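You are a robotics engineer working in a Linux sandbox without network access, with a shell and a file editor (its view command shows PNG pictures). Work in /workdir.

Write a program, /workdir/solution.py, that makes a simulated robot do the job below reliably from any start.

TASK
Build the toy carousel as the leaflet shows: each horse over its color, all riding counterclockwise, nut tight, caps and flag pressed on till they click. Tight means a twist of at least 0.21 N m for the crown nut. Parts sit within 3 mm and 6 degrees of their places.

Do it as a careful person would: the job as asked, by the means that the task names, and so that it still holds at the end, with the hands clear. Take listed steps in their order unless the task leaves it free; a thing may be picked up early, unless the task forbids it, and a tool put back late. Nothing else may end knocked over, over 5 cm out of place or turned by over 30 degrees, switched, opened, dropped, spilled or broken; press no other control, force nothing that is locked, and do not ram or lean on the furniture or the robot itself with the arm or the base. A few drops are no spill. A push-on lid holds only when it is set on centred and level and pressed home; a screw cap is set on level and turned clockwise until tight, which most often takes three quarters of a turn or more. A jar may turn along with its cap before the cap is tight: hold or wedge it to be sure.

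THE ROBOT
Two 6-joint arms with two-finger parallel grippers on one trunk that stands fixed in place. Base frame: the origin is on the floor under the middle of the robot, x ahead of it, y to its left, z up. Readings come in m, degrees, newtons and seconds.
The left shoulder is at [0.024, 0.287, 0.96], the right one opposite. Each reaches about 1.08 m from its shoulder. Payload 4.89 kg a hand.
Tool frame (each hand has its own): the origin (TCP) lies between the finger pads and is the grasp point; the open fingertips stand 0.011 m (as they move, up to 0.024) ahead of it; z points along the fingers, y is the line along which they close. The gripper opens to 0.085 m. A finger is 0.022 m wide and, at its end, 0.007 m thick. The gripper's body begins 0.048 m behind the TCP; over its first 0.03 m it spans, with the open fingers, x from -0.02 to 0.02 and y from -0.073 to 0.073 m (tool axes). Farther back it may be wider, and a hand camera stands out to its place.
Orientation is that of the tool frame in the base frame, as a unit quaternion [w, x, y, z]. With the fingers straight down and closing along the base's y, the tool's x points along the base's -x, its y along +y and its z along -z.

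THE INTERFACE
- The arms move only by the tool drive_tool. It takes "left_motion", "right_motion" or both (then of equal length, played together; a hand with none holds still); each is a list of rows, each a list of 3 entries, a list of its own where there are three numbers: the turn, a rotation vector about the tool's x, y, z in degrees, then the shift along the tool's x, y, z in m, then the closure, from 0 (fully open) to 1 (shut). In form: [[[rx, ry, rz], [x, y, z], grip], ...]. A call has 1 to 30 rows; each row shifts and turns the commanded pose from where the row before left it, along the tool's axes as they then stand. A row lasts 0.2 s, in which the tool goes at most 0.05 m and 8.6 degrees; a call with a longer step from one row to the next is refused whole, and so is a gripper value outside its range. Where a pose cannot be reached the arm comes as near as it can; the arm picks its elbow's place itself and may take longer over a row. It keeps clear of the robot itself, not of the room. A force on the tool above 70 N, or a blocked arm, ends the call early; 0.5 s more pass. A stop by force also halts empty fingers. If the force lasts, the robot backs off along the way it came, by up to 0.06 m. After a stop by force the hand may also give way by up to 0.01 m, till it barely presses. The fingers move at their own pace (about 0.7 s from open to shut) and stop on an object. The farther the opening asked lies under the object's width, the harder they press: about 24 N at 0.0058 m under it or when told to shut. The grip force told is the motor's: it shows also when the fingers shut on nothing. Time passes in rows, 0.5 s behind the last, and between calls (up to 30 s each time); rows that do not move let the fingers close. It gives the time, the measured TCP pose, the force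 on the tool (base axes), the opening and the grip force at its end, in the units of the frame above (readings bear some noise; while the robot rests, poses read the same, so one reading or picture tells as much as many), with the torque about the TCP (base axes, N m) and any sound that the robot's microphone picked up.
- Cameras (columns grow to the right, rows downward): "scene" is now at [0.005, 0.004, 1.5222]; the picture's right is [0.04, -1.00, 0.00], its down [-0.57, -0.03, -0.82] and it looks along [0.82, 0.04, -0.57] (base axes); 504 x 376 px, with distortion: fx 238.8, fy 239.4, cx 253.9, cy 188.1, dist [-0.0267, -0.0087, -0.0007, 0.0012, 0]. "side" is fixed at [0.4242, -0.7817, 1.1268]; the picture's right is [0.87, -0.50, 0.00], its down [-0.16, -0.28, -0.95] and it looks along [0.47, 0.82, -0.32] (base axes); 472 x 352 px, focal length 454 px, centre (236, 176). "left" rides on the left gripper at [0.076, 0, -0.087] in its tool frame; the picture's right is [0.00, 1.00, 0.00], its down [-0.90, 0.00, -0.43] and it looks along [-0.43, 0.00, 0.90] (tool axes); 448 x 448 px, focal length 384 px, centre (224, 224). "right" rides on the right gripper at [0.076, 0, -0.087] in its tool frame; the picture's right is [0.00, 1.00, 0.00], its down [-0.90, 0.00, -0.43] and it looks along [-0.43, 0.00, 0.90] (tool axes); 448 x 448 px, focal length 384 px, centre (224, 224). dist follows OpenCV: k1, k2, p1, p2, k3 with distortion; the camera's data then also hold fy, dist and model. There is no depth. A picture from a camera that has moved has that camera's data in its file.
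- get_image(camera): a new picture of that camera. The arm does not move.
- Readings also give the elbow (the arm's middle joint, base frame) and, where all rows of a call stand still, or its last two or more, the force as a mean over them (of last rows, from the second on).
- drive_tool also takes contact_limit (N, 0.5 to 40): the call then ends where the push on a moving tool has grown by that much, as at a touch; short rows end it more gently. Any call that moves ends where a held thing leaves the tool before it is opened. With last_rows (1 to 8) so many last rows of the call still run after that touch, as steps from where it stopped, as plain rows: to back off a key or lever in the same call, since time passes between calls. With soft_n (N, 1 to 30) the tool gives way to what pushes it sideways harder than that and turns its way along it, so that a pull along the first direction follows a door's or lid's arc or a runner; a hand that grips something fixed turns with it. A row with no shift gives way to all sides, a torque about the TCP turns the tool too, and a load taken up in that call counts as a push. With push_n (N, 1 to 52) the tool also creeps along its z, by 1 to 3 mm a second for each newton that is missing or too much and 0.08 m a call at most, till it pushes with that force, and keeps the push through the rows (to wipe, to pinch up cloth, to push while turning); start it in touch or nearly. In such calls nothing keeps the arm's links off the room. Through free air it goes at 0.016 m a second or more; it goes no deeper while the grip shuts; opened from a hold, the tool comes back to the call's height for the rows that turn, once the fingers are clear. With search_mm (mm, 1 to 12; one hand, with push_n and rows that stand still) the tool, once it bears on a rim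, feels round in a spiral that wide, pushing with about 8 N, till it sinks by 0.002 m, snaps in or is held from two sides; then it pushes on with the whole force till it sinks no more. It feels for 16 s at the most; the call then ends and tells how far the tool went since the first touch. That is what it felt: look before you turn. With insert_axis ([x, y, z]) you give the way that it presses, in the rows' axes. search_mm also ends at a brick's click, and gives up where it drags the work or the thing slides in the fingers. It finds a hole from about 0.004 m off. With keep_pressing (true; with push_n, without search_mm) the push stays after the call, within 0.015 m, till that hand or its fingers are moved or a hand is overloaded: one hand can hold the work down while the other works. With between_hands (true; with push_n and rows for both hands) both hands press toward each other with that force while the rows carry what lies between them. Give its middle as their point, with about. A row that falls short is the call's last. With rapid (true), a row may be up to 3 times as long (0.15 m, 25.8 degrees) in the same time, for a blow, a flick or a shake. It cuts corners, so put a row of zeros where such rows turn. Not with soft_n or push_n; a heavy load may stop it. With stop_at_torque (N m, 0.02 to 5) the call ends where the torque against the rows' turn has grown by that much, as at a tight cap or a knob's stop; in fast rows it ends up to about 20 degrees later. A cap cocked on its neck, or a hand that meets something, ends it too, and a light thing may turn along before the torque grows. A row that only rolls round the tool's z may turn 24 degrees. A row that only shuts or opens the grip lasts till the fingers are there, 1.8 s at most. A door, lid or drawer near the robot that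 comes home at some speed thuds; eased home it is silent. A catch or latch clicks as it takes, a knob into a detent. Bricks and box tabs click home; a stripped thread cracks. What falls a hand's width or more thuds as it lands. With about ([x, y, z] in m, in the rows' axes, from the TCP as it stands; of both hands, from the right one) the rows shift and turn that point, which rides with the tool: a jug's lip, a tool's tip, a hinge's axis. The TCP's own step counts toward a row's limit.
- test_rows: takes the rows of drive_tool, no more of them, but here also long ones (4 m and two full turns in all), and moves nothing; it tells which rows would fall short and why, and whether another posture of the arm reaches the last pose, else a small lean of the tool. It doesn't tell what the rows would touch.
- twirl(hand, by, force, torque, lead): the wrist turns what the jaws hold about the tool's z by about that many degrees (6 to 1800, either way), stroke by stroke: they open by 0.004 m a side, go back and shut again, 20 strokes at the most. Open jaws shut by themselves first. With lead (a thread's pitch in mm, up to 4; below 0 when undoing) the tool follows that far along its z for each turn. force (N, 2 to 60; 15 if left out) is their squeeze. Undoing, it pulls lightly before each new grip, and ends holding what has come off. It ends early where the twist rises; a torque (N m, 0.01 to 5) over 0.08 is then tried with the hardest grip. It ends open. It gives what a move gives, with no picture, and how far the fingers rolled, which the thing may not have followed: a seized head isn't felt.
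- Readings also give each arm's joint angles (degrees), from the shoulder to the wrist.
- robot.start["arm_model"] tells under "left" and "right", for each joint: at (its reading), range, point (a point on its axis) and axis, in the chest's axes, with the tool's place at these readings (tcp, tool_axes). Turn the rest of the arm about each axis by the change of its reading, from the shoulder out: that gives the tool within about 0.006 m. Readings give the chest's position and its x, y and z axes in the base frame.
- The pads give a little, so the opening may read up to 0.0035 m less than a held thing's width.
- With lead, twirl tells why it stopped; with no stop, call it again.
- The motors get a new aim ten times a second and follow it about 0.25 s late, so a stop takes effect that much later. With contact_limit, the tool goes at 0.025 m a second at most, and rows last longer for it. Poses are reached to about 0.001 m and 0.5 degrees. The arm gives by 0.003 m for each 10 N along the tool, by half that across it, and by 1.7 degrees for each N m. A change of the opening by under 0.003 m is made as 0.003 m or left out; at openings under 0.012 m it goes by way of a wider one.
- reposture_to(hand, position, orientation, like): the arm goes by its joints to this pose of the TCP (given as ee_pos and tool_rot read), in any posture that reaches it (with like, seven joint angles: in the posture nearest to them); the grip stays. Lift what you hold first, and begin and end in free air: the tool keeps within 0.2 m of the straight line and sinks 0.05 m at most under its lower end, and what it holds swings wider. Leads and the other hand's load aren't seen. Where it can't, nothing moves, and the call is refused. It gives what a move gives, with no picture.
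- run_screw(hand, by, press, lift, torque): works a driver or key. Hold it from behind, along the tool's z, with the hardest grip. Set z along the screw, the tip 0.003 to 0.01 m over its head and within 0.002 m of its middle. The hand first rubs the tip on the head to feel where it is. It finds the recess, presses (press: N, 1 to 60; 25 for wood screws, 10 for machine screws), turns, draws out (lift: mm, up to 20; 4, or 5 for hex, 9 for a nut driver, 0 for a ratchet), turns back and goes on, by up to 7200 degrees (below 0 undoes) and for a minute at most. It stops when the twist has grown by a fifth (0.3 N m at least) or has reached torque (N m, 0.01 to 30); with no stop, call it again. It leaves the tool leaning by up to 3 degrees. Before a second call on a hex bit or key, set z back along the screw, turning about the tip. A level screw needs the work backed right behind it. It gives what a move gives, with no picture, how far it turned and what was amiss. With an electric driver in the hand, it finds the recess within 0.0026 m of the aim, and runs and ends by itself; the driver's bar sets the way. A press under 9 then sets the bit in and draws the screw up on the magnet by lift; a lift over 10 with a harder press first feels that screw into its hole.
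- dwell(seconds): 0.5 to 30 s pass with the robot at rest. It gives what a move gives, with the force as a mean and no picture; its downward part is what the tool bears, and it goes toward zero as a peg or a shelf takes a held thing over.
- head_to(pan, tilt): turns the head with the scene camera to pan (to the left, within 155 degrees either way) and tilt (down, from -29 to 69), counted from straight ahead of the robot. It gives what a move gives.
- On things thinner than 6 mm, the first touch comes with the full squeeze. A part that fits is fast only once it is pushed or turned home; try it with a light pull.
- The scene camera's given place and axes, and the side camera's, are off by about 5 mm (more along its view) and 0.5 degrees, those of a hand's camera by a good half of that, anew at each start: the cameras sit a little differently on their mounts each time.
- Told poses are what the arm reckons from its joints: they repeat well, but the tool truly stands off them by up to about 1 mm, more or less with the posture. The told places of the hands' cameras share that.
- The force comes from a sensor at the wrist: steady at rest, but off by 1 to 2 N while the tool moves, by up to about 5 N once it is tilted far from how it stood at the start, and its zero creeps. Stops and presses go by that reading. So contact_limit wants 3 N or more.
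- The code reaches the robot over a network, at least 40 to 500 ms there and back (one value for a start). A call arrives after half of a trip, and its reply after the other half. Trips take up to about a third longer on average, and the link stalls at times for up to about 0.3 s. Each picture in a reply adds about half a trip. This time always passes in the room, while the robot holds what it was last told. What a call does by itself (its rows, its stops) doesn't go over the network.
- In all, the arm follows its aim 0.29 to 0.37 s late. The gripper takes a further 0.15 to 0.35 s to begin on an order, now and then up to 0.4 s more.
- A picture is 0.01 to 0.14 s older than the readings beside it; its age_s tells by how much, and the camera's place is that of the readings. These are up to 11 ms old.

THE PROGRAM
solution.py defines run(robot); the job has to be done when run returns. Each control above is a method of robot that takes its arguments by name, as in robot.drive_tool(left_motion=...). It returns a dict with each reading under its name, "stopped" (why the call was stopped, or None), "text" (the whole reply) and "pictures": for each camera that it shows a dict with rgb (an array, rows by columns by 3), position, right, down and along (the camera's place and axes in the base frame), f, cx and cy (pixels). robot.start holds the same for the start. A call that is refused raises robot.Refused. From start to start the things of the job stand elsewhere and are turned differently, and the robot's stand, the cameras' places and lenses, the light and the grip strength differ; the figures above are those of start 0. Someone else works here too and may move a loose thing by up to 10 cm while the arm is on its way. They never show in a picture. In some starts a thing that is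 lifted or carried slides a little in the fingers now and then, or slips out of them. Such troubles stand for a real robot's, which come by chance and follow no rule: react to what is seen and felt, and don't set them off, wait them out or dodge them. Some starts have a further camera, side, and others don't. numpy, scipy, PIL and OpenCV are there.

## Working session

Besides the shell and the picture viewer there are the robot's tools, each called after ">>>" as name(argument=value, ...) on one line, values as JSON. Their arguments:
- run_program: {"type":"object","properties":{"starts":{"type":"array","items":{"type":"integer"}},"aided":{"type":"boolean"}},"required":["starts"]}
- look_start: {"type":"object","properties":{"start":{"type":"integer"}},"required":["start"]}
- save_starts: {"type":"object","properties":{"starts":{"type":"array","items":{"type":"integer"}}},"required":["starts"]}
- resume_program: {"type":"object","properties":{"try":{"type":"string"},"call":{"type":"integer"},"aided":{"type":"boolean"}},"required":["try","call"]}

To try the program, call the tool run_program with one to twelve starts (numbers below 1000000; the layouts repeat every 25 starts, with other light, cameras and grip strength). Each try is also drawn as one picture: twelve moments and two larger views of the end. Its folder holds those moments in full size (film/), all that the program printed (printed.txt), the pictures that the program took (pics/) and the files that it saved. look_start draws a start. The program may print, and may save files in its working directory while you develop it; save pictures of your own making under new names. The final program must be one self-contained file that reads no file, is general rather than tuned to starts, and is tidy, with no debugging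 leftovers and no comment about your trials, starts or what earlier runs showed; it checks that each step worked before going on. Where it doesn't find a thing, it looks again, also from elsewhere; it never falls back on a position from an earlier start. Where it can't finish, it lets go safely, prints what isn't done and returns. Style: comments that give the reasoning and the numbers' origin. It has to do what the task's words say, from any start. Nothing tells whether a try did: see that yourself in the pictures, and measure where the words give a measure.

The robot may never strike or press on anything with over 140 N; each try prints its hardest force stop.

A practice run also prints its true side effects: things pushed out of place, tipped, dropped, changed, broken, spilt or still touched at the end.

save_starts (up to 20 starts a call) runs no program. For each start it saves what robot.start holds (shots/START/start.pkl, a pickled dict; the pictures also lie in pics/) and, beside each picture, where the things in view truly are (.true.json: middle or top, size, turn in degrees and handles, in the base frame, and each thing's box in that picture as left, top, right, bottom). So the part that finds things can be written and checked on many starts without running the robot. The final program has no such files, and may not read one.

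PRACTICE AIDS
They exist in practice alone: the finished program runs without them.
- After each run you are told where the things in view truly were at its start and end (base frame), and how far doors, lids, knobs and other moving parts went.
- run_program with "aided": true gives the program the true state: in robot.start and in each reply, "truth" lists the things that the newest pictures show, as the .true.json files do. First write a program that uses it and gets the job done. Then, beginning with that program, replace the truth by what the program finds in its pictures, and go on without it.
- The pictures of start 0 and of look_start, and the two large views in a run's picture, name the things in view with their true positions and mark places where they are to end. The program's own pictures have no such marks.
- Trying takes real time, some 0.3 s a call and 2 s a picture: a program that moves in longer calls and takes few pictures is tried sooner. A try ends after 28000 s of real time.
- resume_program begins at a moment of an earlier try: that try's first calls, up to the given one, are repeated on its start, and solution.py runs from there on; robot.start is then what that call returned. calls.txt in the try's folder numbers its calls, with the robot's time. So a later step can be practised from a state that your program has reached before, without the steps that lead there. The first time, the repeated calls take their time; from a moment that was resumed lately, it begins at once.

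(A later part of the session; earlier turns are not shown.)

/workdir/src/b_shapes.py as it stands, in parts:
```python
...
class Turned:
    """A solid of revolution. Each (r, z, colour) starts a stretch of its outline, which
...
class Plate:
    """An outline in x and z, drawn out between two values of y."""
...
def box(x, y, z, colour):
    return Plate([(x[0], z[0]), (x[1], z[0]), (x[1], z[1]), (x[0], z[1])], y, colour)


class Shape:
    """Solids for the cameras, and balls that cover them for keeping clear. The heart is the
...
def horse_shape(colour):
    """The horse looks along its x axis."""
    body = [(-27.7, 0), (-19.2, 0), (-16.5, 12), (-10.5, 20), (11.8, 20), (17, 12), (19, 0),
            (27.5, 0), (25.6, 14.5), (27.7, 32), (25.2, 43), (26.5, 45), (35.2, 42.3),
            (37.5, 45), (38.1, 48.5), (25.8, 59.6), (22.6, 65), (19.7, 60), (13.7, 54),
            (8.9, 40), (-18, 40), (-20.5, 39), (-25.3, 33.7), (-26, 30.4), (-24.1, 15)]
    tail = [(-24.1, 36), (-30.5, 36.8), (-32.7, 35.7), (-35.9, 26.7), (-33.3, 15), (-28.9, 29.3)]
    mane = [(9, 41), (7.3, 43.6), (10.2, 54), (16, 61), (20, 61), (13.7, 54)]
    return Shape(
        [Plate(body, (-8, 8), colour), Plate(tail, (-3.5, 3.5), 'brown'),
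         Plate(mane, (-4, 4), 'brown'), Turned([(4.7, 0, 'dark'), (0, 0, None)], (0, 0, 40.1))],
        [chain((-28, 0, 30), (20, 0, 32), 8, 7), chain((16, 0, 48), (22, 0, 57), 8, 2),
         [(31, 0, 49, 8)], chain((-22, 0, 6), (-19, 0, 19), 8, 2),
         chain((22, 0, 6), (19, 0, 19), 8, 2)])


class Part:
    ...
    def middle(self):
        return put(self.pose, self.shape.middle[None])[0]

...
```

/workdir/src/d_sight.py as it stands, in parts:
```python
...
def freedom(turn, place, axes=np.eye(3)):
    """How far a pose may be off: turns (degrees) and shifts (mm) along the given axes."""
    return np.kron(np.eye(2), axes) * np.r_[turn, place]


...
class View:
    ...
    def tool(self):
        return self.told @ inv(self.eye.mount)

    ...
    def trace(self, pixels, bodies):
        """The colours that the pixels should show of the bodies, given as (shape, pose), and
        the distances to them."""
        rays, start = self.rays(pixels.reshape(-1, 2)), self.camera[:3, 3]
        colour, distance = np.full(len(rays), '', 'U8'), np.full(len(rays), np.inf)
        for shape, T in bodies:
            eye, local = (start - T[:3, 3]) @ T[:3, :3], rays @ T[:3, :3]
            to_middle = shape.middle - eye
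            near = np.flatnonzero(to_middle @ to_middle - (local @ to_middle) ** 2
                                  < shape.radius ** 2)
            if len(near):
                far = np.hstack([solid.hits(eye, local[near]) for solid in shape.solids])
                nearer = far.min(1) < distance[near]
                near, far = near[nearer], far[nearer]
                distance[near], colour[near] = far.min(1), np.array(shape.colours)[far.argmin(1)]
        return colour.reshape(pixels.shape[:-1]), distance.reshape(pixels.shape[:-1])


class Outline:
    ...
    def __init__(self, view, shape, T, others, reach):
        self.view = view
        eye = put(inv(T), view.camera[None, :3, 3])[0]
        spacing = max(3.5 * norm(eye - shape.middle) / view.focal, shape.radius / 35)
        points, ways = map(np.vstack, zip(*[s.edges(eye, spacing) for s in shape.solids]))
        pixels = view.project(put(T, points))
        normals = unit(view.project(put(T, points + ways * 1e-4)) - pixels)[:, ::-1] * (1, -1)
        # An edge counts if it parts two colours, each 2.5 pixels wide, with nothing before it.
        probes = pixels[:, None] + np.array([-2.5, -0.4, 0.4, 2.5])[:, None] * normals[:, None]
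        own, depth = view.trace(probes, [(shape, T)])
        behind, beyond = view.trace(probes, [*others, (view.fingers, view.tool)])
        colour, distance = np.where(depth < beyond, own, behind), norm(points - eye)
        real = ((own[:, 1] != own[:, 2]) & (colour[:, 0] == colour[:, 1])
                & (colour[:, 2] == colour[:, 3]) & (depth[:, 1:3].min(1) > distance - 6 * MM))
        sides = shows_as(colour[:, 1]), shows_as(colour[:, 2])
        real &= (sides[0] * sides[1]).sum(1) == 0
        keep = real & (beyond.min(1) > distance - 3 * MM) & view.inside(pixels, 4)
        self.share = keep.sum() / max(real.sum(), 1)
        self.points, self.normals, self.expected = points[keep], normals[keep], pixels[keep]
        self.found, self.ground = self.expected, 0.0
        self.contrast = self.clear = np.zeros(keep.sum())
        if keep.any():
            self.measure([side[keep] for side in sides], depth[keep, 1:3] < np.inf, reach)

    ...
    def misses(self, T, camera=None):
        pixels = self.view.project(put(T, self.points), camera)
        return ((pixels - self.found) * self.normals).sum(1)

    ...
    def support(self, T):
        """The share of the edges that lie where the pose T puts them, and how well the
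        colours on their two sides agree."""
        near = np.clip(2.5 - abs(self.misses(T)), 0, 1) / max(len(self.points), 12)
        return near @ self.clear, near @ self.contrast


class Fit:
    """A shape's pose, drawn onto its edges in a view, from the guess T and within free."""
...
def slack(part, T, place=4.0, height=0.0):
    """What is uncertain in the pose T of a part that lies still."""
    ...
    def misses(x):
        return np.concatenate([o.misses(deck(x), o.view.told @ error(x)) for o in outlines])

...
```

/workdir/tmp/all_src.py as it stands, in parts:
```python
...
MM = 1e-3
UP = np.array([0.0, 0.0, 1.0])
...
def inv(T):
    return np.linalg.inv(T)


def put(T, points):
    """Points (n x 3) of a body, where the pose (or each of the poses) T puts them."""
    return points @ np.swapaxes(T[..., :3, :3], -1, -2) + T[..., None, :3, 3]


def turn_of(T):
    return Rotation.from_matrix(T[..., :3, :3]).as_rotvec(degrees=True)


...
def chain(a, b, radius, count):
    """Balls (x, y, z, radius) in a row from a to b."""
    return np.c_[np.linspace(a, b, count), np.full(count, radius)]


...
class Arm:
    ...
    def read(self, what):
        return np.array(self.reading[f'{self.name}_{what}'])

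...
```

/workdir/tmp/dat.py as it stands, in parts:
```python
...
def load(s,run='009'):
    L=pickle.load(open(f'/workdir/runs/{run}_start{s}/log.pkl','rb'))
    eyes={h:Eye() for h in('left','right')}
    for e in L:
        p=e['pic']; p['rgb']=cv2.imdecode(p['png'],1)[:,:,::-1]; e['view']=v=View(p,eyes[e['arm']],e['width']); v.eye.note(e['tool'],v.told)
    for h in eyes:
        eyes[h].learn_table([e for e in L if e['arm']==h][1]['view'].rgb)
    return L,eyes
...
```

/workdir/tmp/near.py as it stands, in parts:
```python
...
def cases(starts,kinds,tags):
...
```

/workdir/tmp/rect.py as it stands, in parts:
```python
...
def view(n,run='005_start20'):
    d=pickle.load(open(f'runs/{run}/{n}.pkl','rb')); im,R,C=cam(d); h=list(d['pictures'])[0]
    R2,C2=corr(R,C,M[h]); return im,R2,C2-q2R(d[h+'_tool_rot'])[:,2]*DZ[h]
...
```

View /workdir/tmp/a.png

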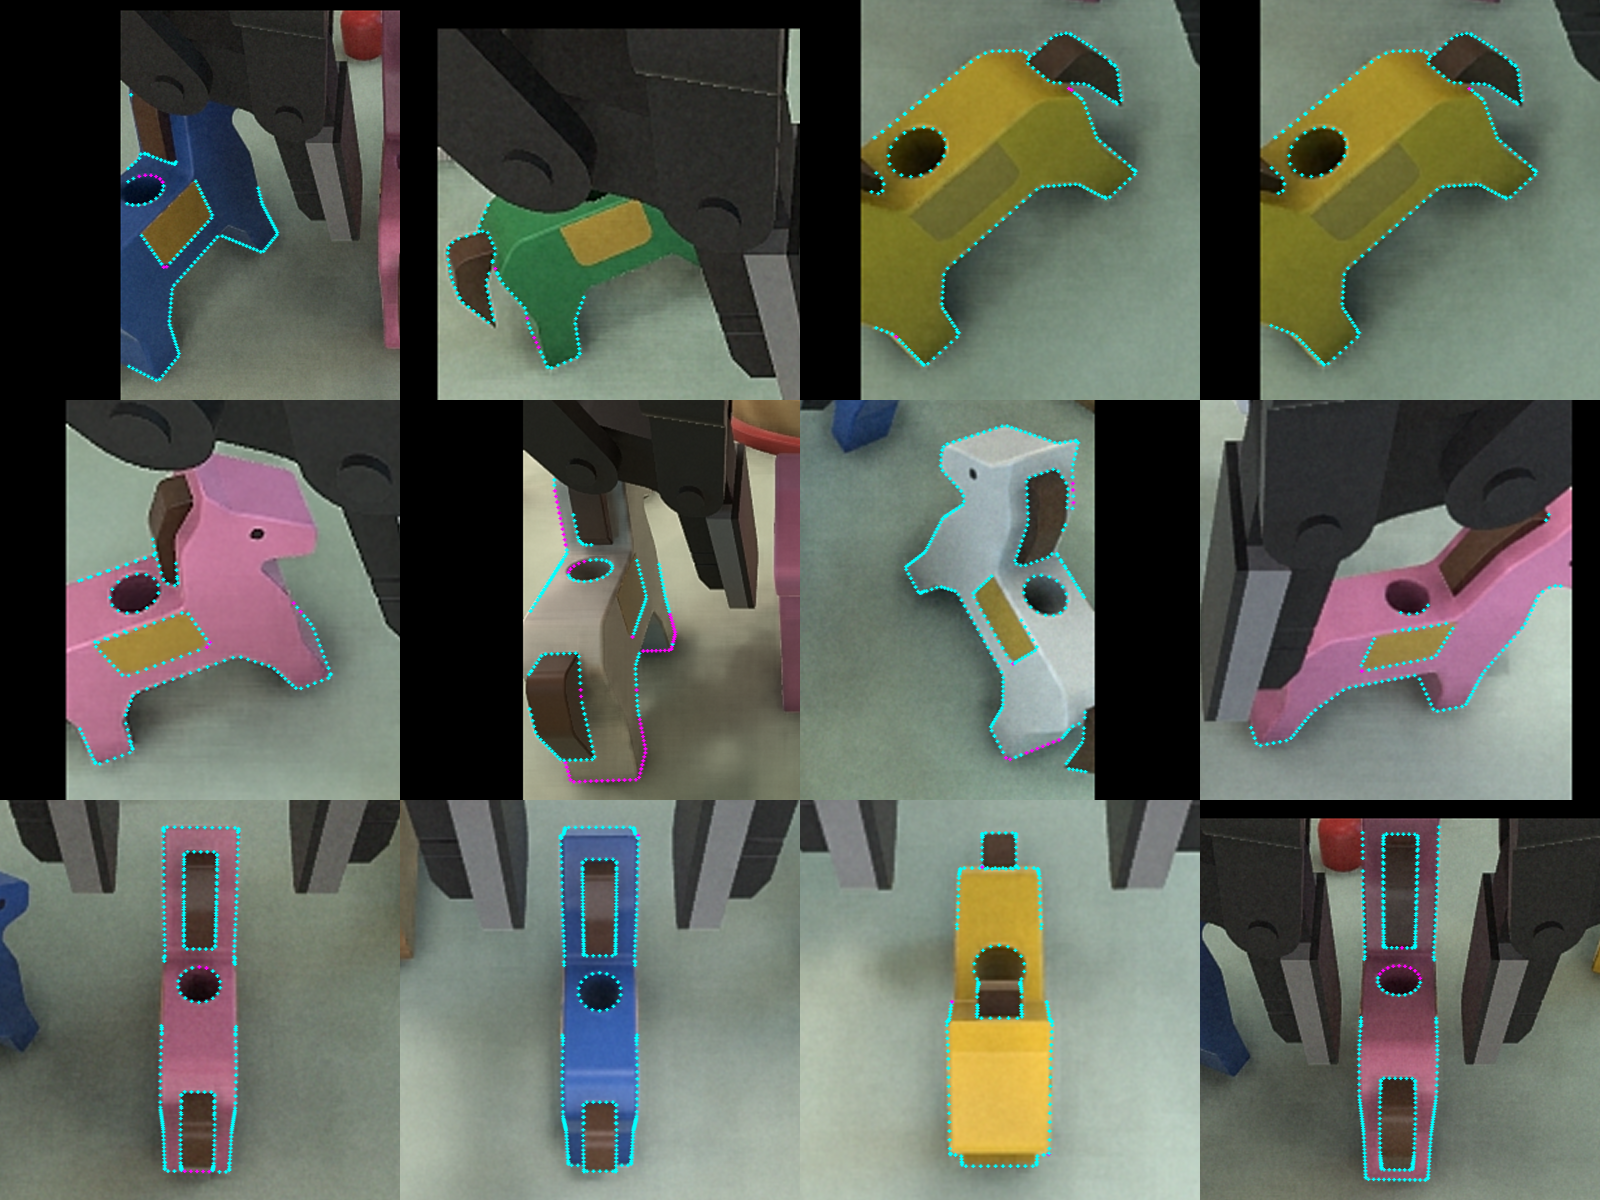

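```bash
cd /workdir; python - <<'E'
s=open('src/b_shapes.py').read()
i=s.index("    body = [(-27.7"); j=s.index("        [chain((-28, 0, 30)")
s=s[:i]+'''    body = [(-28.6, 0), (-20.2, 0), (-16.9, 12), (-10.9, 20), (11.3, 20), (16.3, 11.8), (18.5, 0),
            (26.8, 0), (24.8, 15.3), (26.7, 32.3), (24.5, 43.3), (26.4, 45.2), (34.8, 42.5),
            (37.1, 46.3), (37.5, 48.8), (25.1, 59.6), (22.2, 65.3), (19.2, 59.3), (13.1, 53.1),
            (8.4, 39.3), (-17.9, 39.3), (-20.7, 38.4), (-26.2, 32.4), (-24.4, 15.7)]
    tail = [(-24.1, 35.6), (-31, 36.1), (-33.7, 34.3), (-36.5, 26.4), (-33.8, 15), (-29.7, 28.5)]
    mane = [(8.6, 41.3), (6.8, 43.4), (10, 54.2), (15.2, 60.8), (19.6, 60.7), (12.8, 53.4)]
    return Shape(
        [Plate(body, (-7.85, 7.85), colour), Plate(tail, (-3.45, 3.45), 'brown'),
         Plate(mane, (-3.45, 3.45), 'brown'), box((-9.9, 8.1), (-8, 8), (26.5, 38.8), 'gold'),
         Turned([(4.7, 0, 'dark'), (0, 0, None)], (0, 0, 39.4))],
'''+s[j:]
s=s.replace("[(31, 0, 49, 8)], chain((-22, 0, 6), (-19, 0, 19), 8, 2),\n         chain((22, 0, 6), (19, 0, 19), 8, 2)])","[(31, 0, 49, 8)], chain((-23, 0, 8), (-19, 0, 19), 8, 2),\n         chain((22, 0, 8), (19, 0, 19), 8, 2)])")
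open('src/b_shapes.py','w').write(s)
s=open('src/d_sight.py').read()
s=s.replace('''        near = np.clip(2.5 - abs(self.misses(T)), 0, 1) / max(len(self.points), 12)
        return near @ self.clear, near @ self.contrast
''','''        miss, count = self.misses(T), max(len(self.points), 12)
        return (np.clip(2.5 - abs(miss), 0, 1) @ self.clear / count,
                1 / (1 + miss ** 2) @ self.contrast / count)
''')
s=s.replace('''        """The share of the edges that lie where the pose T puts them, and how well the
        colours on their two sides agree."""''','''        """The share of the edges that lie where the pose T puts them, and a finer measure,
        of places and colours, to choose between poses by."""''')
s=s.replace('''        behind, beyond = view.trace(probes, [*others, (view.fingers, view.tool)])
''','''        behind, beyond = view.trace(probes, [*others, (view.fingers, view.tool)])
''')
s=s.replace('''        colour, distance = np.full(len(rays), '', 'U8'), np.full(len(rays), np.inf)
''','''        colour, distance = np.full(len(rays), '', 'U8'), np.full(len(rays), np.inf)
''')
open('src/d_sight.py','w').write(s)
E
cd tmp; cat > m7.py <<'E'
from near import *
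import collections
R=collections.defaultdict(list)
for s in range(25,37):
    G=None
    for _,e,p in cases([s],('column','horse','pole','cap','canopy'),('pre','closed','lifted','carried','back')):
        v=e['view']; ax=v.tool[:3,:3]; oth=[]
        if e['tag']=='pre':
            f=Fit(v,p.shape,p.pose,oth,slack(p,p.pose),10); T0=f.pose; G=None; P=p; continue
        if e['tag']=='closed':
            fr=np.c_[freedom((1,2,4),(1.5,2,0),np.c_[np.cross(ax[:,1],UP),ax[:,1],UP])]
            f=Fit(v,P.shape,T0,oth,fr,10,v.tool[:3,3]); G=inv(v.tool)@f.pose; d=inv(v.tool)@T0; row=[s,'%.2f'%f.support,'shift',(put(G,P.shape.middle[None])-put(d,P.shape.middle[None]))[0]/MM,'turn',turn_of(G@inv(d)),'y %.1f'%(G[1,3]/MM),'w %.1f'%(e['width']/MM)]; R[p.kind].append(row)
        if G is None: continue
        fr=freedom((0.5,2,0.5),(1.5,0.5,3),np.c_[np.cross(ax[:,1],UP),ax[:,1],UP])
        f=Fit(v,P.shape,v.tool@G,oth,fr,10,v.tool[:3,3]); N=inv(v.tool)@f.pose
        row+=[e['tag'][:2],'%.2f'%f.support,(N[:3,3]-G[:3,3])/MM,'%.1f'%turn_of(N@inv(G))[1]]
np.set_printoptions(precision=1)
for k in R:
    print(k)
    for r in R[k][:12 if k!='cap' else 20]: print(' ',' '.join(str(x) for x in r).replace('[ ','[').replace('  ',' ').replace('. ','.0 '))
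E
OMP_NUM_THREADS=1 python m7.py
```

```text
column
  25 0.92 shift [-0.1 -0.1 -0.0 ] turn [0.0 0.2 0.0 ] y -0.2 w 37.5 cl 0.92 [0.0 -0.0 -0.1] -0.0 li 0.91 [0.0  0.1 -0.1] -0.0 ca 0.93 [0.1 -0.0 -0.2] -0.0 ba 0.96 [-0.0 -0.0 -0.] -0.3
  26 0.97 shift [-0.0 -0.0 0.] turn [0.0 0.1 0.0 ] y 0.5 w 35.9 cl 0.97 [-0.0 0.0 0.] 0.0 li 0.98 [-0.0  0.0  0.1] 0.0 ca 0.98 [0.0 0.0 0.1] 0.0 ba 0.98 [-0.0  0.0  0.1] 0.0
  27 0.95 shift [0.3 -0.1 0.0 ] turn [-0.0 -0.0 0.] y -0.1 w 37.2 cl 0.96 [-0.1 -0.0  0.3] 0.1 li 0.94 [-0.1 0.0  0.4] 0.1 ca 0.95 [-0.0 -0.0  0.4] 0.1 ba 0.93 [-0.0 -0.0  0.3] 0.1
  28 0.78 shift [0.4 -0.1 0.0 ] turn [-0.1 0.2 0.0 ] y -0.3 w 37.4 cl 0.78 [0.1 -0.0 -0.3] -0.1 li 0.80 [0.1 0.0 -0.1] -0.0 ca 0.90 [0.1 -0.1 -0.2] -0.0 ba 0.83 [0.1 0.0 -0.1] 0.0
  29 0.91 shift [0.2 0.1 0.0 ] turn [0.1 -0.1 3.2] y 0.3 w 37.5 cl 0.91 [-0.2 -0.0  0.9] 0.2 li 0.93 [-0.2 0.0  0.9] 0.2 ca 0.97 [-0.3 -0.0  1.0 ] 0.2 ba 0.91 [-0.2 0.0  0.9] 0.2
  30 0.86 shift [-0.5 -0.7 -0.0 ] turn [-0.6 0.3 0.1] y 1.1 w 38.0 cl 0.85 [0.2 -0.0 -0.8] -0.2 li 0.89 [0.2 0.0 -0.7] -0.1 ca 0.95 [0.2 -0.0 -0.7] -0.1 ba 0.90 [0.3 -0.1 -0.9] -0.2
  31 0.97 shift [0.0 0.5 0.0 ] turn [0.0  0.2 -0.0 ] y -0.3 w 36.0 cl 0.97 [0.1 -0.0 -0.4] -0.1 li 0.99 [0.1 0.0 -0.5] -0.1 ca 0.99 [0.1 -0.0 -0.4] -0.1 ba 0.99 [0.1 0.0 -0.4] -0.1
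  32 0.85 shift [0.1 0.9 -0.0 ] turn [0.2 0.0 0.1] y 0.3 w 37.3 cl 0.85 [-0.1 0.0  0.3] 0.1 li 0.89 [-0.1 -0.0  0.3] 0.1 ca 0.92 [-0.0 -0.1 0.2] 0.1 ba 0.87 [-0.0 -0.0  0.3] 0.1
  33 0.94 shift [-0.1 0.2 0.0 ] turn [0.4 0.3 -0.0 ] y -1.0 w 38.1 cl 0.93 [0.2 -0.1 -1.1] -0.2 li 0.94 [0.3 -0.1 -1.1] -0.2 ca 0.94 [0.3 -0.1 -1.0 ] -0.2 ba 0.95 [0.3 -0.1 -1.0 ] -0.2
  34 0.87 shift [-0.1 -0.3 0.0 ] turn [-0.1 0.2 0.0 ] y 0.1 w 37.6 cl 0.87 [0.1 -0.0 -0.4] -0.1 li 0.86 [0.1 0.0 -0.2] -0.0 ca 0.93 [0.1 -0.0 -0.3] -0.1 ba 0.87 [0.1 0.0 -0.2] -0.0
  35 0.87 shift [-0.3 0.3 -0.0 ] turn [0.0 0.1 0.0 ] y -0.3 w 37.6 cl 0.87 [-0.0  0.0  0.1] 0.0 li 0.89 [-0.1 0.0  0.3] 0.1 ca 0.96 [0.0 -0.0  0.1] 0.0 ba 0.91 [-0.0  0.0  0.2] 0.0
  36 0.87 shift [0.1 0.3 0.0 ] turn [0.0  0.2 -0.0 ] y 0.1 w 38.1 cl 0.87 [0.0 -0.0 -0.1] -0.0 li 0.90 [0.0 0.0 -0.] 0.0 ca 0.93 [0.1 -0.0 -0.1] -0.0 ba 0.91 [0.0 -0.0 -0.1] 0.0
horse
  25 0.92 shift [-0.2 -0.9 0.1] turn [-0.1 0.5 -0.7] y -0.1 w 16.1 cl 0.94 [0.5 0.0 -1.2] -0.2 li 0.94 [0.3 0.0 -1.0 ] -0.2 ca 0.94 [0.3 0.0 -1.1] -0.3 ba 0.95 [0.4 0.0 -1.0 ] -0.2
  25 0.91 shift [-0.4 0.3 -0.0 ] turn [-0.0 -0.1 -0.0 ] y -0.1 w 16.1 cl 0.97 [1.0 0.0 -1.] 0.2 li 0.96 [1.0  0.0 -1.1] 0.2 ca 0.98 [1.1 0.1 -1.1] 0.2 ba 0.96 [1.0 -0.0 -1.1] 0.2
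  25 0.92 shift [-0.5 0.4 -0.0 ] turn [0.0  0.2 -0.1] y -0.0 w 16.1 cl 0.93 [0.3 -0.0 -0.5] -0.2 li 0.92 [0.4 0.0 -0.6] -0.2 ca 0.93 [0.4 -0.0 -0.7] -0.2 ba 0.92 [0.3 -0.0 -0.6] -0.3
  26 0.93 shift [-0.3 -0.1 0.0 ] turn [0.2 0.1 0.0 ] y 0.2 w 16.0 cl 0.93 [0.1 0.0 -0.2] -0.0 li 0.92 [-0.1 0.1 -0.1] -0.1 ca 0.94 [-0.1 0.1 0.1] -0.0 ba 0.90 [-0.1 0.1 -0.1] -0.1
  26 0.88 shift [-0.2 0.3 -0.0 ] turn [0.1 -0.3 0.0 ] y 0.3 w 16.0 cl 0.92 [-1.2 -0.0  1.0 ] -0.6
  27 0.97 shift [0.3 -1.0 -0.0 ] turn [-0.1 -0.0  0.1] y 0.5 w 16.0 cl 0.97 [0.2 0.0 -0.2] -0.0 li 0.97 [-0.1 -0.1 0.1] -0.0 ca 0.97 [-0.1 -0.1 0.1] -0.0 ba 0.97 [-0.1 -0.1 0.1] -0.0
  27 0.98 shift [-0.1 -0.2 0.0 ] turn [-0.0 -0.1 0.0 ] y 0.5 w 16.0 cl 0.98 [-0.1 0.0  0.2] 0.0 li 0.98 [0.1 -0.0 -0.1] 0.0 ca 0.98 [0.1 -0.0 -0.1] -0.0 ba 0.97 [0.1 -0.0 -0.2] -0.1
  27 0.94 shift [0.1 0.6 -0.0 ] turn [0.1 -0.4 0.3] y 0.4 w 16.0 cl 0.94 [-0.2 -0.0  0.5] 0.2 li 0.94 [-0.2 0.0  0.5] 0.1 ca 0.94 [-0.2 0.0  0.5] 0.2 ba 0.94 [-0.2 0.0  0.5] 0.1
  28 0.90 shift [-0.1 -0.1 -0.0 ] turn [-0.3 -0.1 -0.2] y -0.0 w 15.9 cl 0.90 [-0.1 0.0  0.3] 0.1 li 0.90 [-0.4 -0.1 0.7] 0.1 ca 0.90 [-0.4 -0.1 0.7] 0.1 ba 0.89 [-0.3 -0.1 0.6] 0.1
  28 0.90 shift [0.0 -0.4 -0.0 ] turn [-0.0 -0.4 -0.1] y -0.3 w 15.9 cl 0.91 [-0.4 0.0  0.8] 0.2 li 0.90 [-0.4 0.0  0.8] 0.2 ca 0.89 [-0.4 0.0  0.8] 0.2 ba 0.89 [-0.4 0.0  0.8] 0.2
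  28 0.96 shift [-0.2 0.8 0.0 ] turn [-0.0  0.0 -0.5] y -0.5 w 15.9 cl 0.96 [-0.2 0.0  0.4] 0.1 li 0.95 [-0.2 -0.0  0.3] -0.0 ca 0.97 [-0.1 0.0  0.3] 0.1 ba 0.95 [-0.2 0.0  0.4] 0.0
  29 0.95 shift [-0.1 0.7 -0.0 ] turn [0.3 0.2 -0.4] y -0.3 w 16.1 cl 0.98 [0.6 0.1 -1.0 ] -0.1 li 0.96 [0.3 0.0 -0.7] -0.1 ca 0.99 [0.3 0.1 -0.6] -0.1 ba 0.99 [0.3 0.0 -0.7] -0.1
pole
  25 0.78 shift [-0.5 -0.6 0.1] turn [-0.3 -0.1 0.1] y 0.6 w 8.1 cl 0.78 [0.1 0.0 -0.2] -0.1 li 0.88 [0.3 -0.3 -0.8] -0.3 ca 0.78 [0.3 -0.5 -1.1] -0.5 ba 0.90 [0.2 -0.4 -0.5] -0.2
  26 0.82 shift [0.3 0.0 -0.0 ] turn [-0.2 -0.3 -0.1] y 0.6 w 8.0 cl 0.82 [-0.0 0.0 0.] -0.0 li 0.80 [0.0 -0.1 -0.3] -0.2 ca 0.76 [0.4 0.1 1.3] -0.4 ba 0.84 [0.6 -0.1 2.6] -0.3
  27 0.81 shift [0.2 -0.1 -0.0 ] turn [0.0 -0.6 -0.0 ] y 0.6 w 8.0 cl 0.81 [-0.0 -0.0 -0.1] -0.1 li 0.84 [0.3 -0.1 -0.7] -0.2 ca 0.73 [0.5 0.1 -0.6] -0.0 ba 0.85 [0.4 0.0 -0.5] -0.1
  28 0.79 shift [-0.1 0.1 -0.0 ] turn [0.3 -0.5 0.1] y -0.6 w 8.1 cl 0.80 [-0.0 -0.0 0.] -0.0 li 0.76 [0.1 0.3 -0.1] 0.0 ca 0.77 [0.2 -0.0 -0.4] -0.1 ba 0.84 [0.3 0.4 -0.1] 0.1
  29 0.82 shift [-0.4 0.4 -0.0 ] turn [0.0 -0.5 0.0 ] y -0.4 w 8.1 cl 0.82 [0.1 -0.0 -0.3] -0.1 li 0.61 [1.0 0.0 -1.] 0.1 ca 0.68 [1.0  0.0 -0.7] 0.3 ba 0.61 [0.9 -0.1 -0.6] 0.2
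  30 0.81 shift [-0.3 0.1 0.0 ] turn [0.2 -0.5 0.1] y 0.5 w 8.0 cl 0.80 [0.0 -0.0 -0.2] -0.1 li 0.81 [0.3 -0.2 -0.8] -0.2 ca 0.88 [0.8 -0.2 -0.4] 0.4 ba 0.84 [0.4 -0.1 -0.7] -0.1
  31 0.77 shift [0.1 0.5 -0.0 ] turn [-0.1 -0.1 -0.0 ] y -0.4 w 7.9 cl 0.80 [0.0 -0.0 -0.4] -0.2 li 0.68 [0.6 0.5 -0.9] -0.2 ca 0.71 [0.4 0.3 -0.6] -0.2 ba 0.72 [0.4 0.5 -0.5] -0.2
  32 0.81 shift [-0.2 -0.5 0.0 ] turn [-0.2 -0.7 -0.1] y 0.8 w 8.0 cl 0.82 [-0.1 0.0  0.2] 0.0 li 0.79 [-0.0 -0.3 -0.2] -0.1 ca 0.96 [0.4 -0.3 -0.5] 0.0 ba 0.83 [-0.2 -0.4 -0.1] -0.2
  33 0.77 shift [0.2 0.6 -0.0 ] turn [-0.0 -0.2 0.0 ] y -0.9 w 7.9 cl 0.78 [-0.1 -0.0  0.3] 0.1 li 0.61 [0.4 0.0 -0.1] 0.2 ca 0.75 [0.5 0.1 -1.0 ] -0.2 ba 0.63 [0.5 0.2 -0.3] 0.1
  34 0.80 shift [-0.0 -0.3 -0.0 ] turn [-0.4 -0.1 -0.1] y 0.5 w 7.9 cl 0.79 [0.1 -0.0 -0.3] -0.1 li 0.71 [0.3 -0.1 -0.8] -0.2 ca 0.90 [0.7 -0.2 -1.4] -0.2 ba 0.76 [0.2 -0.1 -0.8] -0.2
  35 0.82 shift [-0.2 0.3 0.0 ] turn [0.3 -0.6 0.0 ] y -0.2 w 7.9 cl 0.82 [-0.0 -0.0 -0.] -0.0 li 0.79 [-0.0 -0.0 -0.5] -0.2 ca 0.89 [0.5 0.1 -0.2] 0.2 ba 0.82 [0.2 0.5 -0.1] 0.1
  36 0.78 shift [-0.2 -0.0 -0.0 ] turn [0.0 -0.6 0.0 ] y -0.1 w 8.0 cl 0.78 [-0.1 0.0 -0.3] -0.2 li 0.95 [0.3 0.1 -0.5] -0.1 ca 0.87 [-0.1 -0.1 -0.0 ] -0.1 ba 0.93 [0.3 0.0 -0.5] -0.1
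cap
  25 0.96 shift [-0.6 0.2 -0.0 ] turn [-0.1 1.9 0.2] y -0.1 w 17.7 cl 0.96 [0.5 0.0 -0.5] 0.9 li 1.00 [0.7 0.0 -1.2] 0.1 ca 1.00 [0.8 0.1 -1.2] 0.0 ba 1.00 [0.8 0.0 -1.3] 0.0
  25 0.88 shift [-1.2 0.2 0.7] turn [-0.2 -1.4 0.0 ] y -0.1 w 17.7 cl 0.88 [-0.2 0.0  0.2] -0.4 li 0.92 [0.4 0.1 -0.4] 0.2 ca 0.87 [1.3 0.1 -2.3] -1.0 ba 0.91 [0.6 -0.0 -0.6] 0.0
  26 0.89 shift [0.0 -0.0  0.2] turn [0.1 2.4 -0.1] y 0.5 w 18.1 cl 0.92 [-0.6 -0.0  0.9] -0.5 li 0.93 [0.1 -0.0  0.1] -0.6 ca 1.00 [-0.1 -0.0  0.3] -0.8 ba 0.91 [-0.1 -0.0  0.3] -1.0
  26 0.90 shift [0.0 -0.3 0.0 ] turn [-0.0 -1.1 0.0 ] y 0.4 w 16.3 cl 0.91 [-0.3 -0.0  0.5] 0.2 li 0.98 [0.3 0.0 -0.7] 0.3 ca 1.00 [0.3 -0.0 -0.6] 0.3 ba 1.00 [0.3 0.0 -0.6] 0.3
  27 1.00 shift [0.9 -0.5 -0.0 ] turn [-0.1 0.1 -0.1] y 0.5 w 16.8 cl 1.00 [-0.2 -0.0  0.4] 0.4 li 0.76 [0.1 -0.0 -0.3] 0.2 ca 0.98 [-0.1 -0.1 -0.0 ] 0.2 ba 0.73 [-0.0  0.0 -0.1] 0.3
  27 1.00 shift [-1.8 -0.1 0.0 ] turn [-0.1 -0.8 0.1] y 0.5 w 16.8 cl 1.00 [-0.1 0.0  0.2] 0.5 li 0.99 [0.3 0.0 -0.7] 0.1 ca 1.00 [-0.1 0.0  0.1] 0.4 ba 1.00 [0.3 0.0 -0.6] 0.2
  28 0.98 shift [-0.7 -0.5 -0.0 ] turn [-0.1 1.5 0.1] y -0.4 w 16.6 cl 0.98 [0.5 0.0 -0.6] 0.8 li 0.98 [0.5 -0.0 -0.7] 0.5 ca 0.90 [0.4 -0.0 -0.7] 0.6 ba 0.99 [0.4 -0.0 -0.6] 0.5
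  28 0.95 shift [-0.6 0.4 0.0 ] turn [-0.3 -1.2 -0.1] y -0.4 w 16.3 cl 0.95 [-0.3 0.0  0.5] 0.2 li 0.97 [-0.3 0.0  0.3] -0.2 ca 0.97 [0.1 -0.0 -0.4] -0.2 ba 0.97 [-0.1 -0.0 -0.0 ] -0.2
  29 0.99 shift [-0.4 -1.3 0.0 ] turn [-0.1 1.5 0.2] y 0.0 w 17.7 cl 0.99 [0.4 0.0 -0.5] 0.5 li 1.00 [0.6 0.0 -1.0 ] 0.4 ca 0.93 [0.4 0.0 -0.5] 0.5 ba 1.00 [0.6 0.0 -0.9] 0.4
  29 0.99 shift [-0.2 -0.1 -0.0 ] turn [-0.1 1.7 0.1] y -0.0 w 17.7 cl 1.00 [0.4 0.0 -0.5] 0.4 li 0.89 [0.4 0.0 -0.5] 0.5 ca 0.93 [0.2 0.0 -0.2] 0.6 ba 1.00 [0.5 0.1 -0.8] 0.4
  30 1.00 shift [0.3 -1.0 -0.0 ] turn [-0.1 1.8 0.0 ] y 0.1 w 17.6 cl 1.00 [0.3 0.0 -0.3] 0.6 li 1.00 [0.6 0.0 -1.1] 0.3 ca 0.93 [0.4 -0.0 -0.6] 0.5 ba 1.00 [0.6 0.0 -1.1] 0.3
  30 0.99 shift [0.0  0.1 -0.0 ] turn [-0.1 1.2 0.0 ] y 0.1 w 18.0 cl 0.99 [0.1 0.0 -0.0 ] 0.5 li 0.99 [0.3 -0.0 -0.6] 0.5 ca 0.83 [0.3 -0.0 -0.3] 0.6 ba 0.99 [0.3 -0.0 -0.6] 0.3
  31 0.97 shift [0.1 -1.0 -0.0 ] turn [-0.2 1.6 0.1] y -0.1 w 16.8 cl 0.97 [0.3 0.0 -0.3] 0.6 li 0.97 [0.6 0.0 -1.0 ] 0.2 ca 0.90 [0.2 0.1 -0.3] 0.5 ba 0.98 [0.5 0.1 -0.9] 0.2
  31 0.92 shift [-0.5 0.8 -0.0 ] turn [0.0  1.2 -0.1] y -0.1 w 17.5 cl 0.91 [0.2 -0.0 -0.1] 0.7 li 0.97 [0.5 0.1 -0.8] 0.2 ca 0.66 [1.0  0.2 -1.1] 0.8 ba 0.97 [0.4 0.1 -0.7] 0.3
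  32 1.00 shift [0.2 0.3 -0.0 ] turn [-0.2 -0.5 0.0 ] y 0.1 w 17.7 cl 1.00 [-0.3 -0.0  0.4] 0.1 li 1.00 [-0.0 -0.0 -0.2] -0.2 ca 1.00 [-0.2 0.0  0.1] -0.1 ba 1.00 [-0.0 -0.0 -0.2] -0.2
  32 0.99 shift [0.9 -1.1 0.0 ] turn [0.1 0.2 -0.2] y 0.1 w 16.8 cl 0.99 [-0.3 -0.0  0.4] 0.5 li 1.00 [-0.3 -0.0  0.4] 0.2 ca 0.98 [-0.1 -0.0 -0.1] -0.2 ba 0.98 [-0.4 -0.0  0.5] 0.1
  33 0.99 shift [-0.1 -0.1 -0.0 ] turn [-0.4 -0.2 0.0 ] y -0.3 w 17.6 cl 0.99 [-0.2 0.0  0.3] 0.3 li 1.00 [-0.0 -0.1 -0.2] -0.1 ca 1.00 [-0.4 -0.0  0.5] 0.1 ba 1.00 [-0.0 -0.0 -0.2] -0.1
  33 0.84 shift [-0.0 -0.2 0.0 ] turn [-0.3 0.4 0.0 ] y -0.4 w 16.7 cl 0.85 [0.1 0.0 -0.1] 0.2 li 0.96 [0.1 -0.0 -0.4] 0.0 ca 0.89 [-0.1 -0.0  0.0 ] 0.1 ba 0.91 [0.2 0.0 -0.4] 0.2
  34 0.93 shift [-1.2 -0.8 0.5] turn [0.2 -2.1 0.4] y -0.0 w 17.6 cl 0.93 [0.6 0.1 -0.8] 1.0 li 0.96 [0.8 0.0 -1.0 ] 0.4 ca 0.96 [0.9 0.0 -1.1] 0.9 ba 0.95 [0.8 0.0 -1.0 ] 0.4
  34 0.97 shift [-0.2 0.2 0.0 ] turn [-0.3 1.3 0.0 ] y 0.1 w 18.0 cl 0.97 [0.3 0.0 -0.4] 0.7 li 0.97 [0.3 -0.1 -0.3] 0.7 ca 0.90 [0.0 -0.1 0.0 ] 0.6 ba 0.96 [0.4 -0.0 -0.6] 0.6
canopy
  25 0.85 shift [-0.6 1.2 -0.0 ] turn [-0.0 -0.1 -2.7] y 0.2 w 29.5 cl 0.97 [0.8 -0.0 -1.1] 0.1 li 0.90 [0.8 -0.0 -1.1] 0.1 ca 0.77 [0.8 0.0 -1.0 ] 0.1 ba 0.84 [0.8 -0.0 -1.0 ] 0.2
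  26 0.89 shift [-0.1 0.5 -0.0 ] turn [-0.0 -0.0  2.6] y 0.2 w 28.3 cl 0.97 [0.5 0.0 -0.7] 0.0 li 0.85 [0.4 0.0 -0.7] 0.0 ca 0.79 [0.4 -0.0 -0.7] 0.0 ba 0.86 [0.4 0.0 -0.7] 0.0
  27 0.92 shift [-0.2 0.6 -0.0 ] turn [-0.0 -0.0 -2.] y -0.3 w 30.0 cl 0.95 [0.4 0.0 -0.6] 0.0 li 0.96 [0.4 0.0 -0.6] 0.0 ca 0.78 [0.4 0.0 -0.5] 0.1 ba 0.96 [0.4 0.0 -0.6] 0.0
  28 0.84 shift [-0.3 0.4 0.0 ] turn [-0.1 -0.1 -2.7] y -0.4 w 30.0 cl 0.94 [0.8 -0.0 -1.1] 0.1 li 0.90 [0.8 -0.0 -1.0 ] 0.1 ca 0.73 [0.8 -0.0 -0.9] 0.1 ba 0.81 [0.8 -0.1 -1.0 ] 0.1
  29 0.95 shift [0.4 0.7 -0.0 ] turn [-0.0  0.0 -0.1] y 0.4 w 28.8 cl 0.95 [0.0 0.0 -0.] 0.0 li 0.85 [-0.1 0.0  0.0 ] 0.0 ca 0.68 [-0.1 -0.0  0.1] 0.1 ba 0.97 [-0.1 -0.0 -0.0 ] -0.1
  30 0.68 shift [-0.7 0.1 -0.0 ] turn [-0.0 -0.1 3.8] y 0.1 w 29.6 cl 0.97 [1.3 -0.1 -1.7] 0.2 li 0.98 [1.3 -0.1 -1.6] 0.2 ca 0.76 [1.3 -0.1 -1.6] 0.2 ba 0.97 [1.3 -0.1 -1.6] 0.2
  31 0.82 shift [-0.1 1.7 -0.0 ] turn [-0.0 -0.1 2.6] y -0.1 w 29.7 cl 0.97 [0.8 0.0 -1.1] 0.1 li 0.86 [0.8 -0.0 -1.1] 0.1
  32 0.91 shift [-0.1 -0.3 -0.0 ] turn [-0.0  0.0  2.4] y 0.5 w 28.8 cl 0.96 [0.4 0.0 -0.6] 0.0 li 0.91 [0.4 -0.0 -0.5] 0.0 ca 0.73 [0.3 -0.1 -0.4] 0.1 ba 0.92 [0.3 -0.0 -0.5] 0.0
  33 0.78 shift [-0.7 0.4 -0.0 ] turn [0.3 -0.3 2.3] y -0.4 w 28.8 cl 0.97 [1.4 0.2 -1.6] 0.3 li 0.81 [1.4 0.2 -1.6] 0.3 ca 0.74 [1.4 0.2 -1.4] 0.5 ba 0.82 [1.4 0.2 -1.6] 0.3
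  34 0.82 shift [-0.4 -0.4 -0.0 ] turn [0.0 -0.1 2.4] y -0.1 w 30.1 cl 0.93 [0.8 0.1 -1.1] 0.1 li 0.84 [0.8 0.0 -1.0 ] 0.1 ca 0.65 [0.9 0.0 -0.4] 0.7 ba 0.93 [0.8 0.0 -1.0 ] 0.1
  35 0.50 shift [0.1 0.0 -0.0 ] turn [-0.0 -0.0 -1.8] y 0.2 w 29.7 cl 0.96 [0.4 0.0 -0.7] -0.0 li 0.85 [0.4 0.0 -0.7] 0.0 ca 0.77 [0.4 0.0 -0.6] 0.0 ba 0.86 [0.4 0.0 -0.7] 0.0
  36 0.81 shift [-0.2 -0.3 0.0 ] turn [0.0 -0.0  2.3] y -0.0 w 30.1 cl 0.97 [0.6 0.0 -0.9] 0.0 li 0.97 [0.6 0.0 -0.9] 0.0 ca 0.85 [0.6 0.0 -0.8] 0.1 ba 0.96 [0.6 -0.0 -0.9] 0.1
```

```bash
cd /workdir; cat runs/008_start20/printed.txt | tail -30 | cut -c1-260; grep -n "twirl\|dwell" runs/008_start20/calls.txt | head; ls runs/008_start20; sed -n 1,60p tmp/feas2.py
```

```text
twirl t=387.8 pos=[0.8499, 0.067, 0.9522] F=[-0.2, -0.1, 0.3] T=[0.02, -0.04, 0.02] w=0.0422 ff=0.0 j=[15.3, 58.9, 0.0, 28.9, 87.7, 90.5, -9.8] stopped=None
   | fingers rolled: 720.0
   | strokes: 6
{'name': 'carousel deck', 'centre': [0.849, 0.067, 0.843], 'size': [0.212, 0.212, 0.206], 'yaw': -108.0, 'tilt': 0, 'foot_top_z': [0.74, 0.946]}
twirl t=441.3 pos=[0.8492, 0.0669, 0.949] F=[-0.1, 0.1, 0.2] T=[0.0, -0.02, 0.03] w=0.0414 ff=0.1 j=[15.5, 59.4, 0.0, 28.3, 87.1, 91.3, -9.7] stopped=None
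   | fingers rolled: 720.0
   | strokes: 6
{'name': 'carousel deck', 'centre': [0.849, 0.067, 0.843], 'size': [0.212, 0.212, 0.206], 'yaw': -108.0, 'tilt': 0, 'foot_top_z': [0.74, 0.946]}
twirl t=496.0 pos=[0.8492, 0.0671, 0.9466] F=[0.3, -0.3, -0.1] T=[0.04, 0.02, 0.04] w=0.0411 ff=0.1 j=[15.6, 59.4, 0.0, 28.7, 87.4, 91.3, -9.8] stopped=None
   | fingers rolled: 720.0
   | strokes: 6
{'name': 'carousel deck', 'centre': [0.849, 0.067, 0.843], 'size': [0.212, 0.212, 0.206], 'yaw': -108.0, 'tilt': 0, 'foot_top_z': [0.74, 0.946]}
twirl t=509.7 pos=[0.8492, 0.0673, 0.9465] F=[-0.3, -0.1, -0.3] T=[0.04, -0.05, 0.03] w=0.0414 ff=0.1 j=[15.5, 59.5, 0.0, 28.5, 87.3, 91.2, -37.7] stopped=the twist at the wrist rose to the torque asked for
   | fingers rolled: 18.0
   | strokes: 2
   | stopped: the twist at the wrist rose to the torque asked for
{'name': 'carousel deck', 'centre': [0.849, 0.067, 0.843], 'size': [0.212, 0.212, 0.206], 'yaw': -108.0, 'tilt': 0, 'foot_top_z': [0.74, 0.946]}
grip t=511.3 pos=[0.8492, 0.0672, 0.9465] F=[0.1, -0.1, -0.2] T=[0.03, 0.0, 0.04] w=0.0462 ff=0.1 j=[15.5, 59.5, 0.0, 28.5, 87.3, 91.2, -37.7] stopped=None
move left to [0.8492 0.0672 0.9865] err [-0.1  0.1  0.3] ang 0.00
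 t=512.8 pos=[0.8491, 0.0673, 0.9868] F=[-0.3, 0.0, -0.1] T=[0.0, -0.05, 0.02] w=0.0462 ff=0.1 j=[15.5, 60.8, 0.0, 20.1, 80.1, 91.2, -37.7] stopped=None
3:3 4.8 s dwell
5:5 8.2 s dwell
8:8 13.2 s dwell
159:159 290.4 s dwell
189:189 387.8 s twirl
191:191 441.3 s twirl
193:193 496.0 s twirl
195:195 509.7 s twirl
calls.txt
film
film.png
nut_after.pkl
nut_side.pkl
pics
printed.txt
solution.py
tw0.pkl
tw1.pkl
tw2.pkl
tw3.pkl
import sys,time; sys.path.insert(0,'tmp'); import lay
exec(''.join(open(f'src/{f}.py').read() for f in('a_geom','b_shapes','c_arm','e_plan')))
# place-only feasibility for horses, best elbow margin
for dx in (0,-0.02,-0.04):
  print('dx',dx)
  for s in range(25):
    r=lay.robot(s); arms=[Arm(r,'left'),Arm(r,'right')]; parts=lay.layout(globals(),s); P=Planner(arms,parts); P.table=0.74
    K=lambda k:[p for p in parts if p.kind==k]; deck=K('deck')[0]; deck.pose=moved(deck.pose,(dx,0,0)); D=deck.pose; out=[]
    K('column')[0].pose=D@shift(z=.03)
    for c,p in zip(COLOURS,K('pole')): p.pose=D@SEATS[c]@shift(z=.01)
    for p in K('horse'): p.pose=D@SEATS[p.colour]@shift(z=.044)@spin(90)
    for p in K('horse'):
        H=np.array([h[0] for w,h,c in grasps('horse') if w<0.02]); T=np.vstack([p.pose@H,p.pose@spin(180)@H])
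        o=[P.rate(a,T,(0.016,0.025),P.posts(p),0.085).min() for a in arms]
        if o[1]>7: out.append(f'{p.colour}@{bearing((D@SEATS[p.colour])[:2,0]):.0f} l{o[0]:.1f} r{o[1]:.1f}')
    print(s,D[:2,3].round(3),out)
```

```bash
cd /workdir/tmp; cat > m8.py <<'E'
from dat import *
import collections
D=collections.defaultdict(list)
for s in range(25,37):
    L,eyes=load(s)
    for a,b in zip(L,L[1:]):
        D['reading-picture'].append(np.r_[(b['tool'][:3,3]-b['view'].tool[:3,3])/MM,turn_of(b['tool']@inv(b['view'].tool))])
        if a['arm']==b['arm'] and (a['tag'],b['tag']) in(('pre','at'),('closed','lifted'),('carried','back'),('deck','deck')):
            a0=a['tool'] if a['tag']=='pre' else a['aim']
            want=a['view'].tool@inv(a0)@b['aim']; D[a['tag']+'>'+b['tag']].append(np.r_[(b['view'].tool[:3,3]-want[:3,3])/MM,turn_of(b['view'].tool@inv(want))])
    print(s,[(e.mount[:3,3]/MM).round(2) for e in eyes.values()])
for k,v in D.items(): v=np.array(v); print(k,len(v),'med',np.median(v,0),'mad',np.median(abs(v-np.median(v,0)),0)*1.48,'p95',np.percentile(abs(v),95,axis=0))
E
python m8.py
```

```text
25 [array([ 76.64,   0.34, -87.17]), array([ 76.56,   0.11, -86.17])]
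26 [array([ 76.12,   0.21, -86.94]), array([ 76.21,   0.07, -86.3 ])]
27 [array([ 76.38,  -0.3 , -87.03]), array([ 76.4 ,  -0.23, -86.31])]
28 [array([ 76.49,  -0.23, -87.19]), array([ 76.25,  -0.2 , -86.14])]
29 [array([ 76.57,   0.25, -87.15]), array([ 76.59,  -0.04, -86.18])]
30 [array([ 76.53,   0.22, -87.09]), array([ 77.29,  -0.01, -85.93])]
31 [array([ 76.17,  -0.49, -87.16]), array([ 76.32,  -0.21, -86.11])]
32 [array([ 76.49,   0.35, -87.1 ]), array([ 76.59,   0.11, -86.14])]
33 [array([ 76.  ,  -0.16, -87.  ]), array([ 76.14,  -0.07, -86.21])]
34 [array([ 76.06,  -0.34, -87.05]), array([ 76.26,  -0.17, -86.19])]
35 [array([ 76.66,   0.15, -87.05]), array([ 76.48,   0.07, -86.3 ])]
36 [array([ 76.02,  -0.24, -86.99]), array([ 76.24,  -0.06, -86.22])]
reading-picture 872 med [ 0.04  0.03  0.01  0.   -0.    0.  ] mad [0.21 0.22 0.18 0.05 0.05 0.05] p95 [0.47 0.46 0.34 0.11 0.11 0.08]
deck>deck 110 med [ 0.02  0.02  0.02  0.02 -0.01  0.01] mad [0.53 0.52 0.59 0.16 0.14 0.21] p95 [0.93 1.08 0.92 0.33 0.31 0.35]
pre>at 95 med [ 0.01  0.01  0.07  0.01 -0.02  0.02] mad [0.39 0.41 0.39 0.17 0.18 0.16] p95 [0.8  0.71 0.76 0.3  0.29 0.31]
closed>lifted 93 med [ 0.09 -0.   -0.1   0.   -0.    0.  ] mad [0.3  0.25 0.41 0.02 0.01 0.01] p95 [0.7  0.51 0.76 0.04 0.04 0.02]
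carried>back 92 med [ 0.05 -0.01  0.04 -0.01 -0.01 -0.  ] mad [0.58 0.5  0.53 0.02 0.02 0.02] p95 [1.04 1.12 1.15 0.23 0.14 0.03]
```

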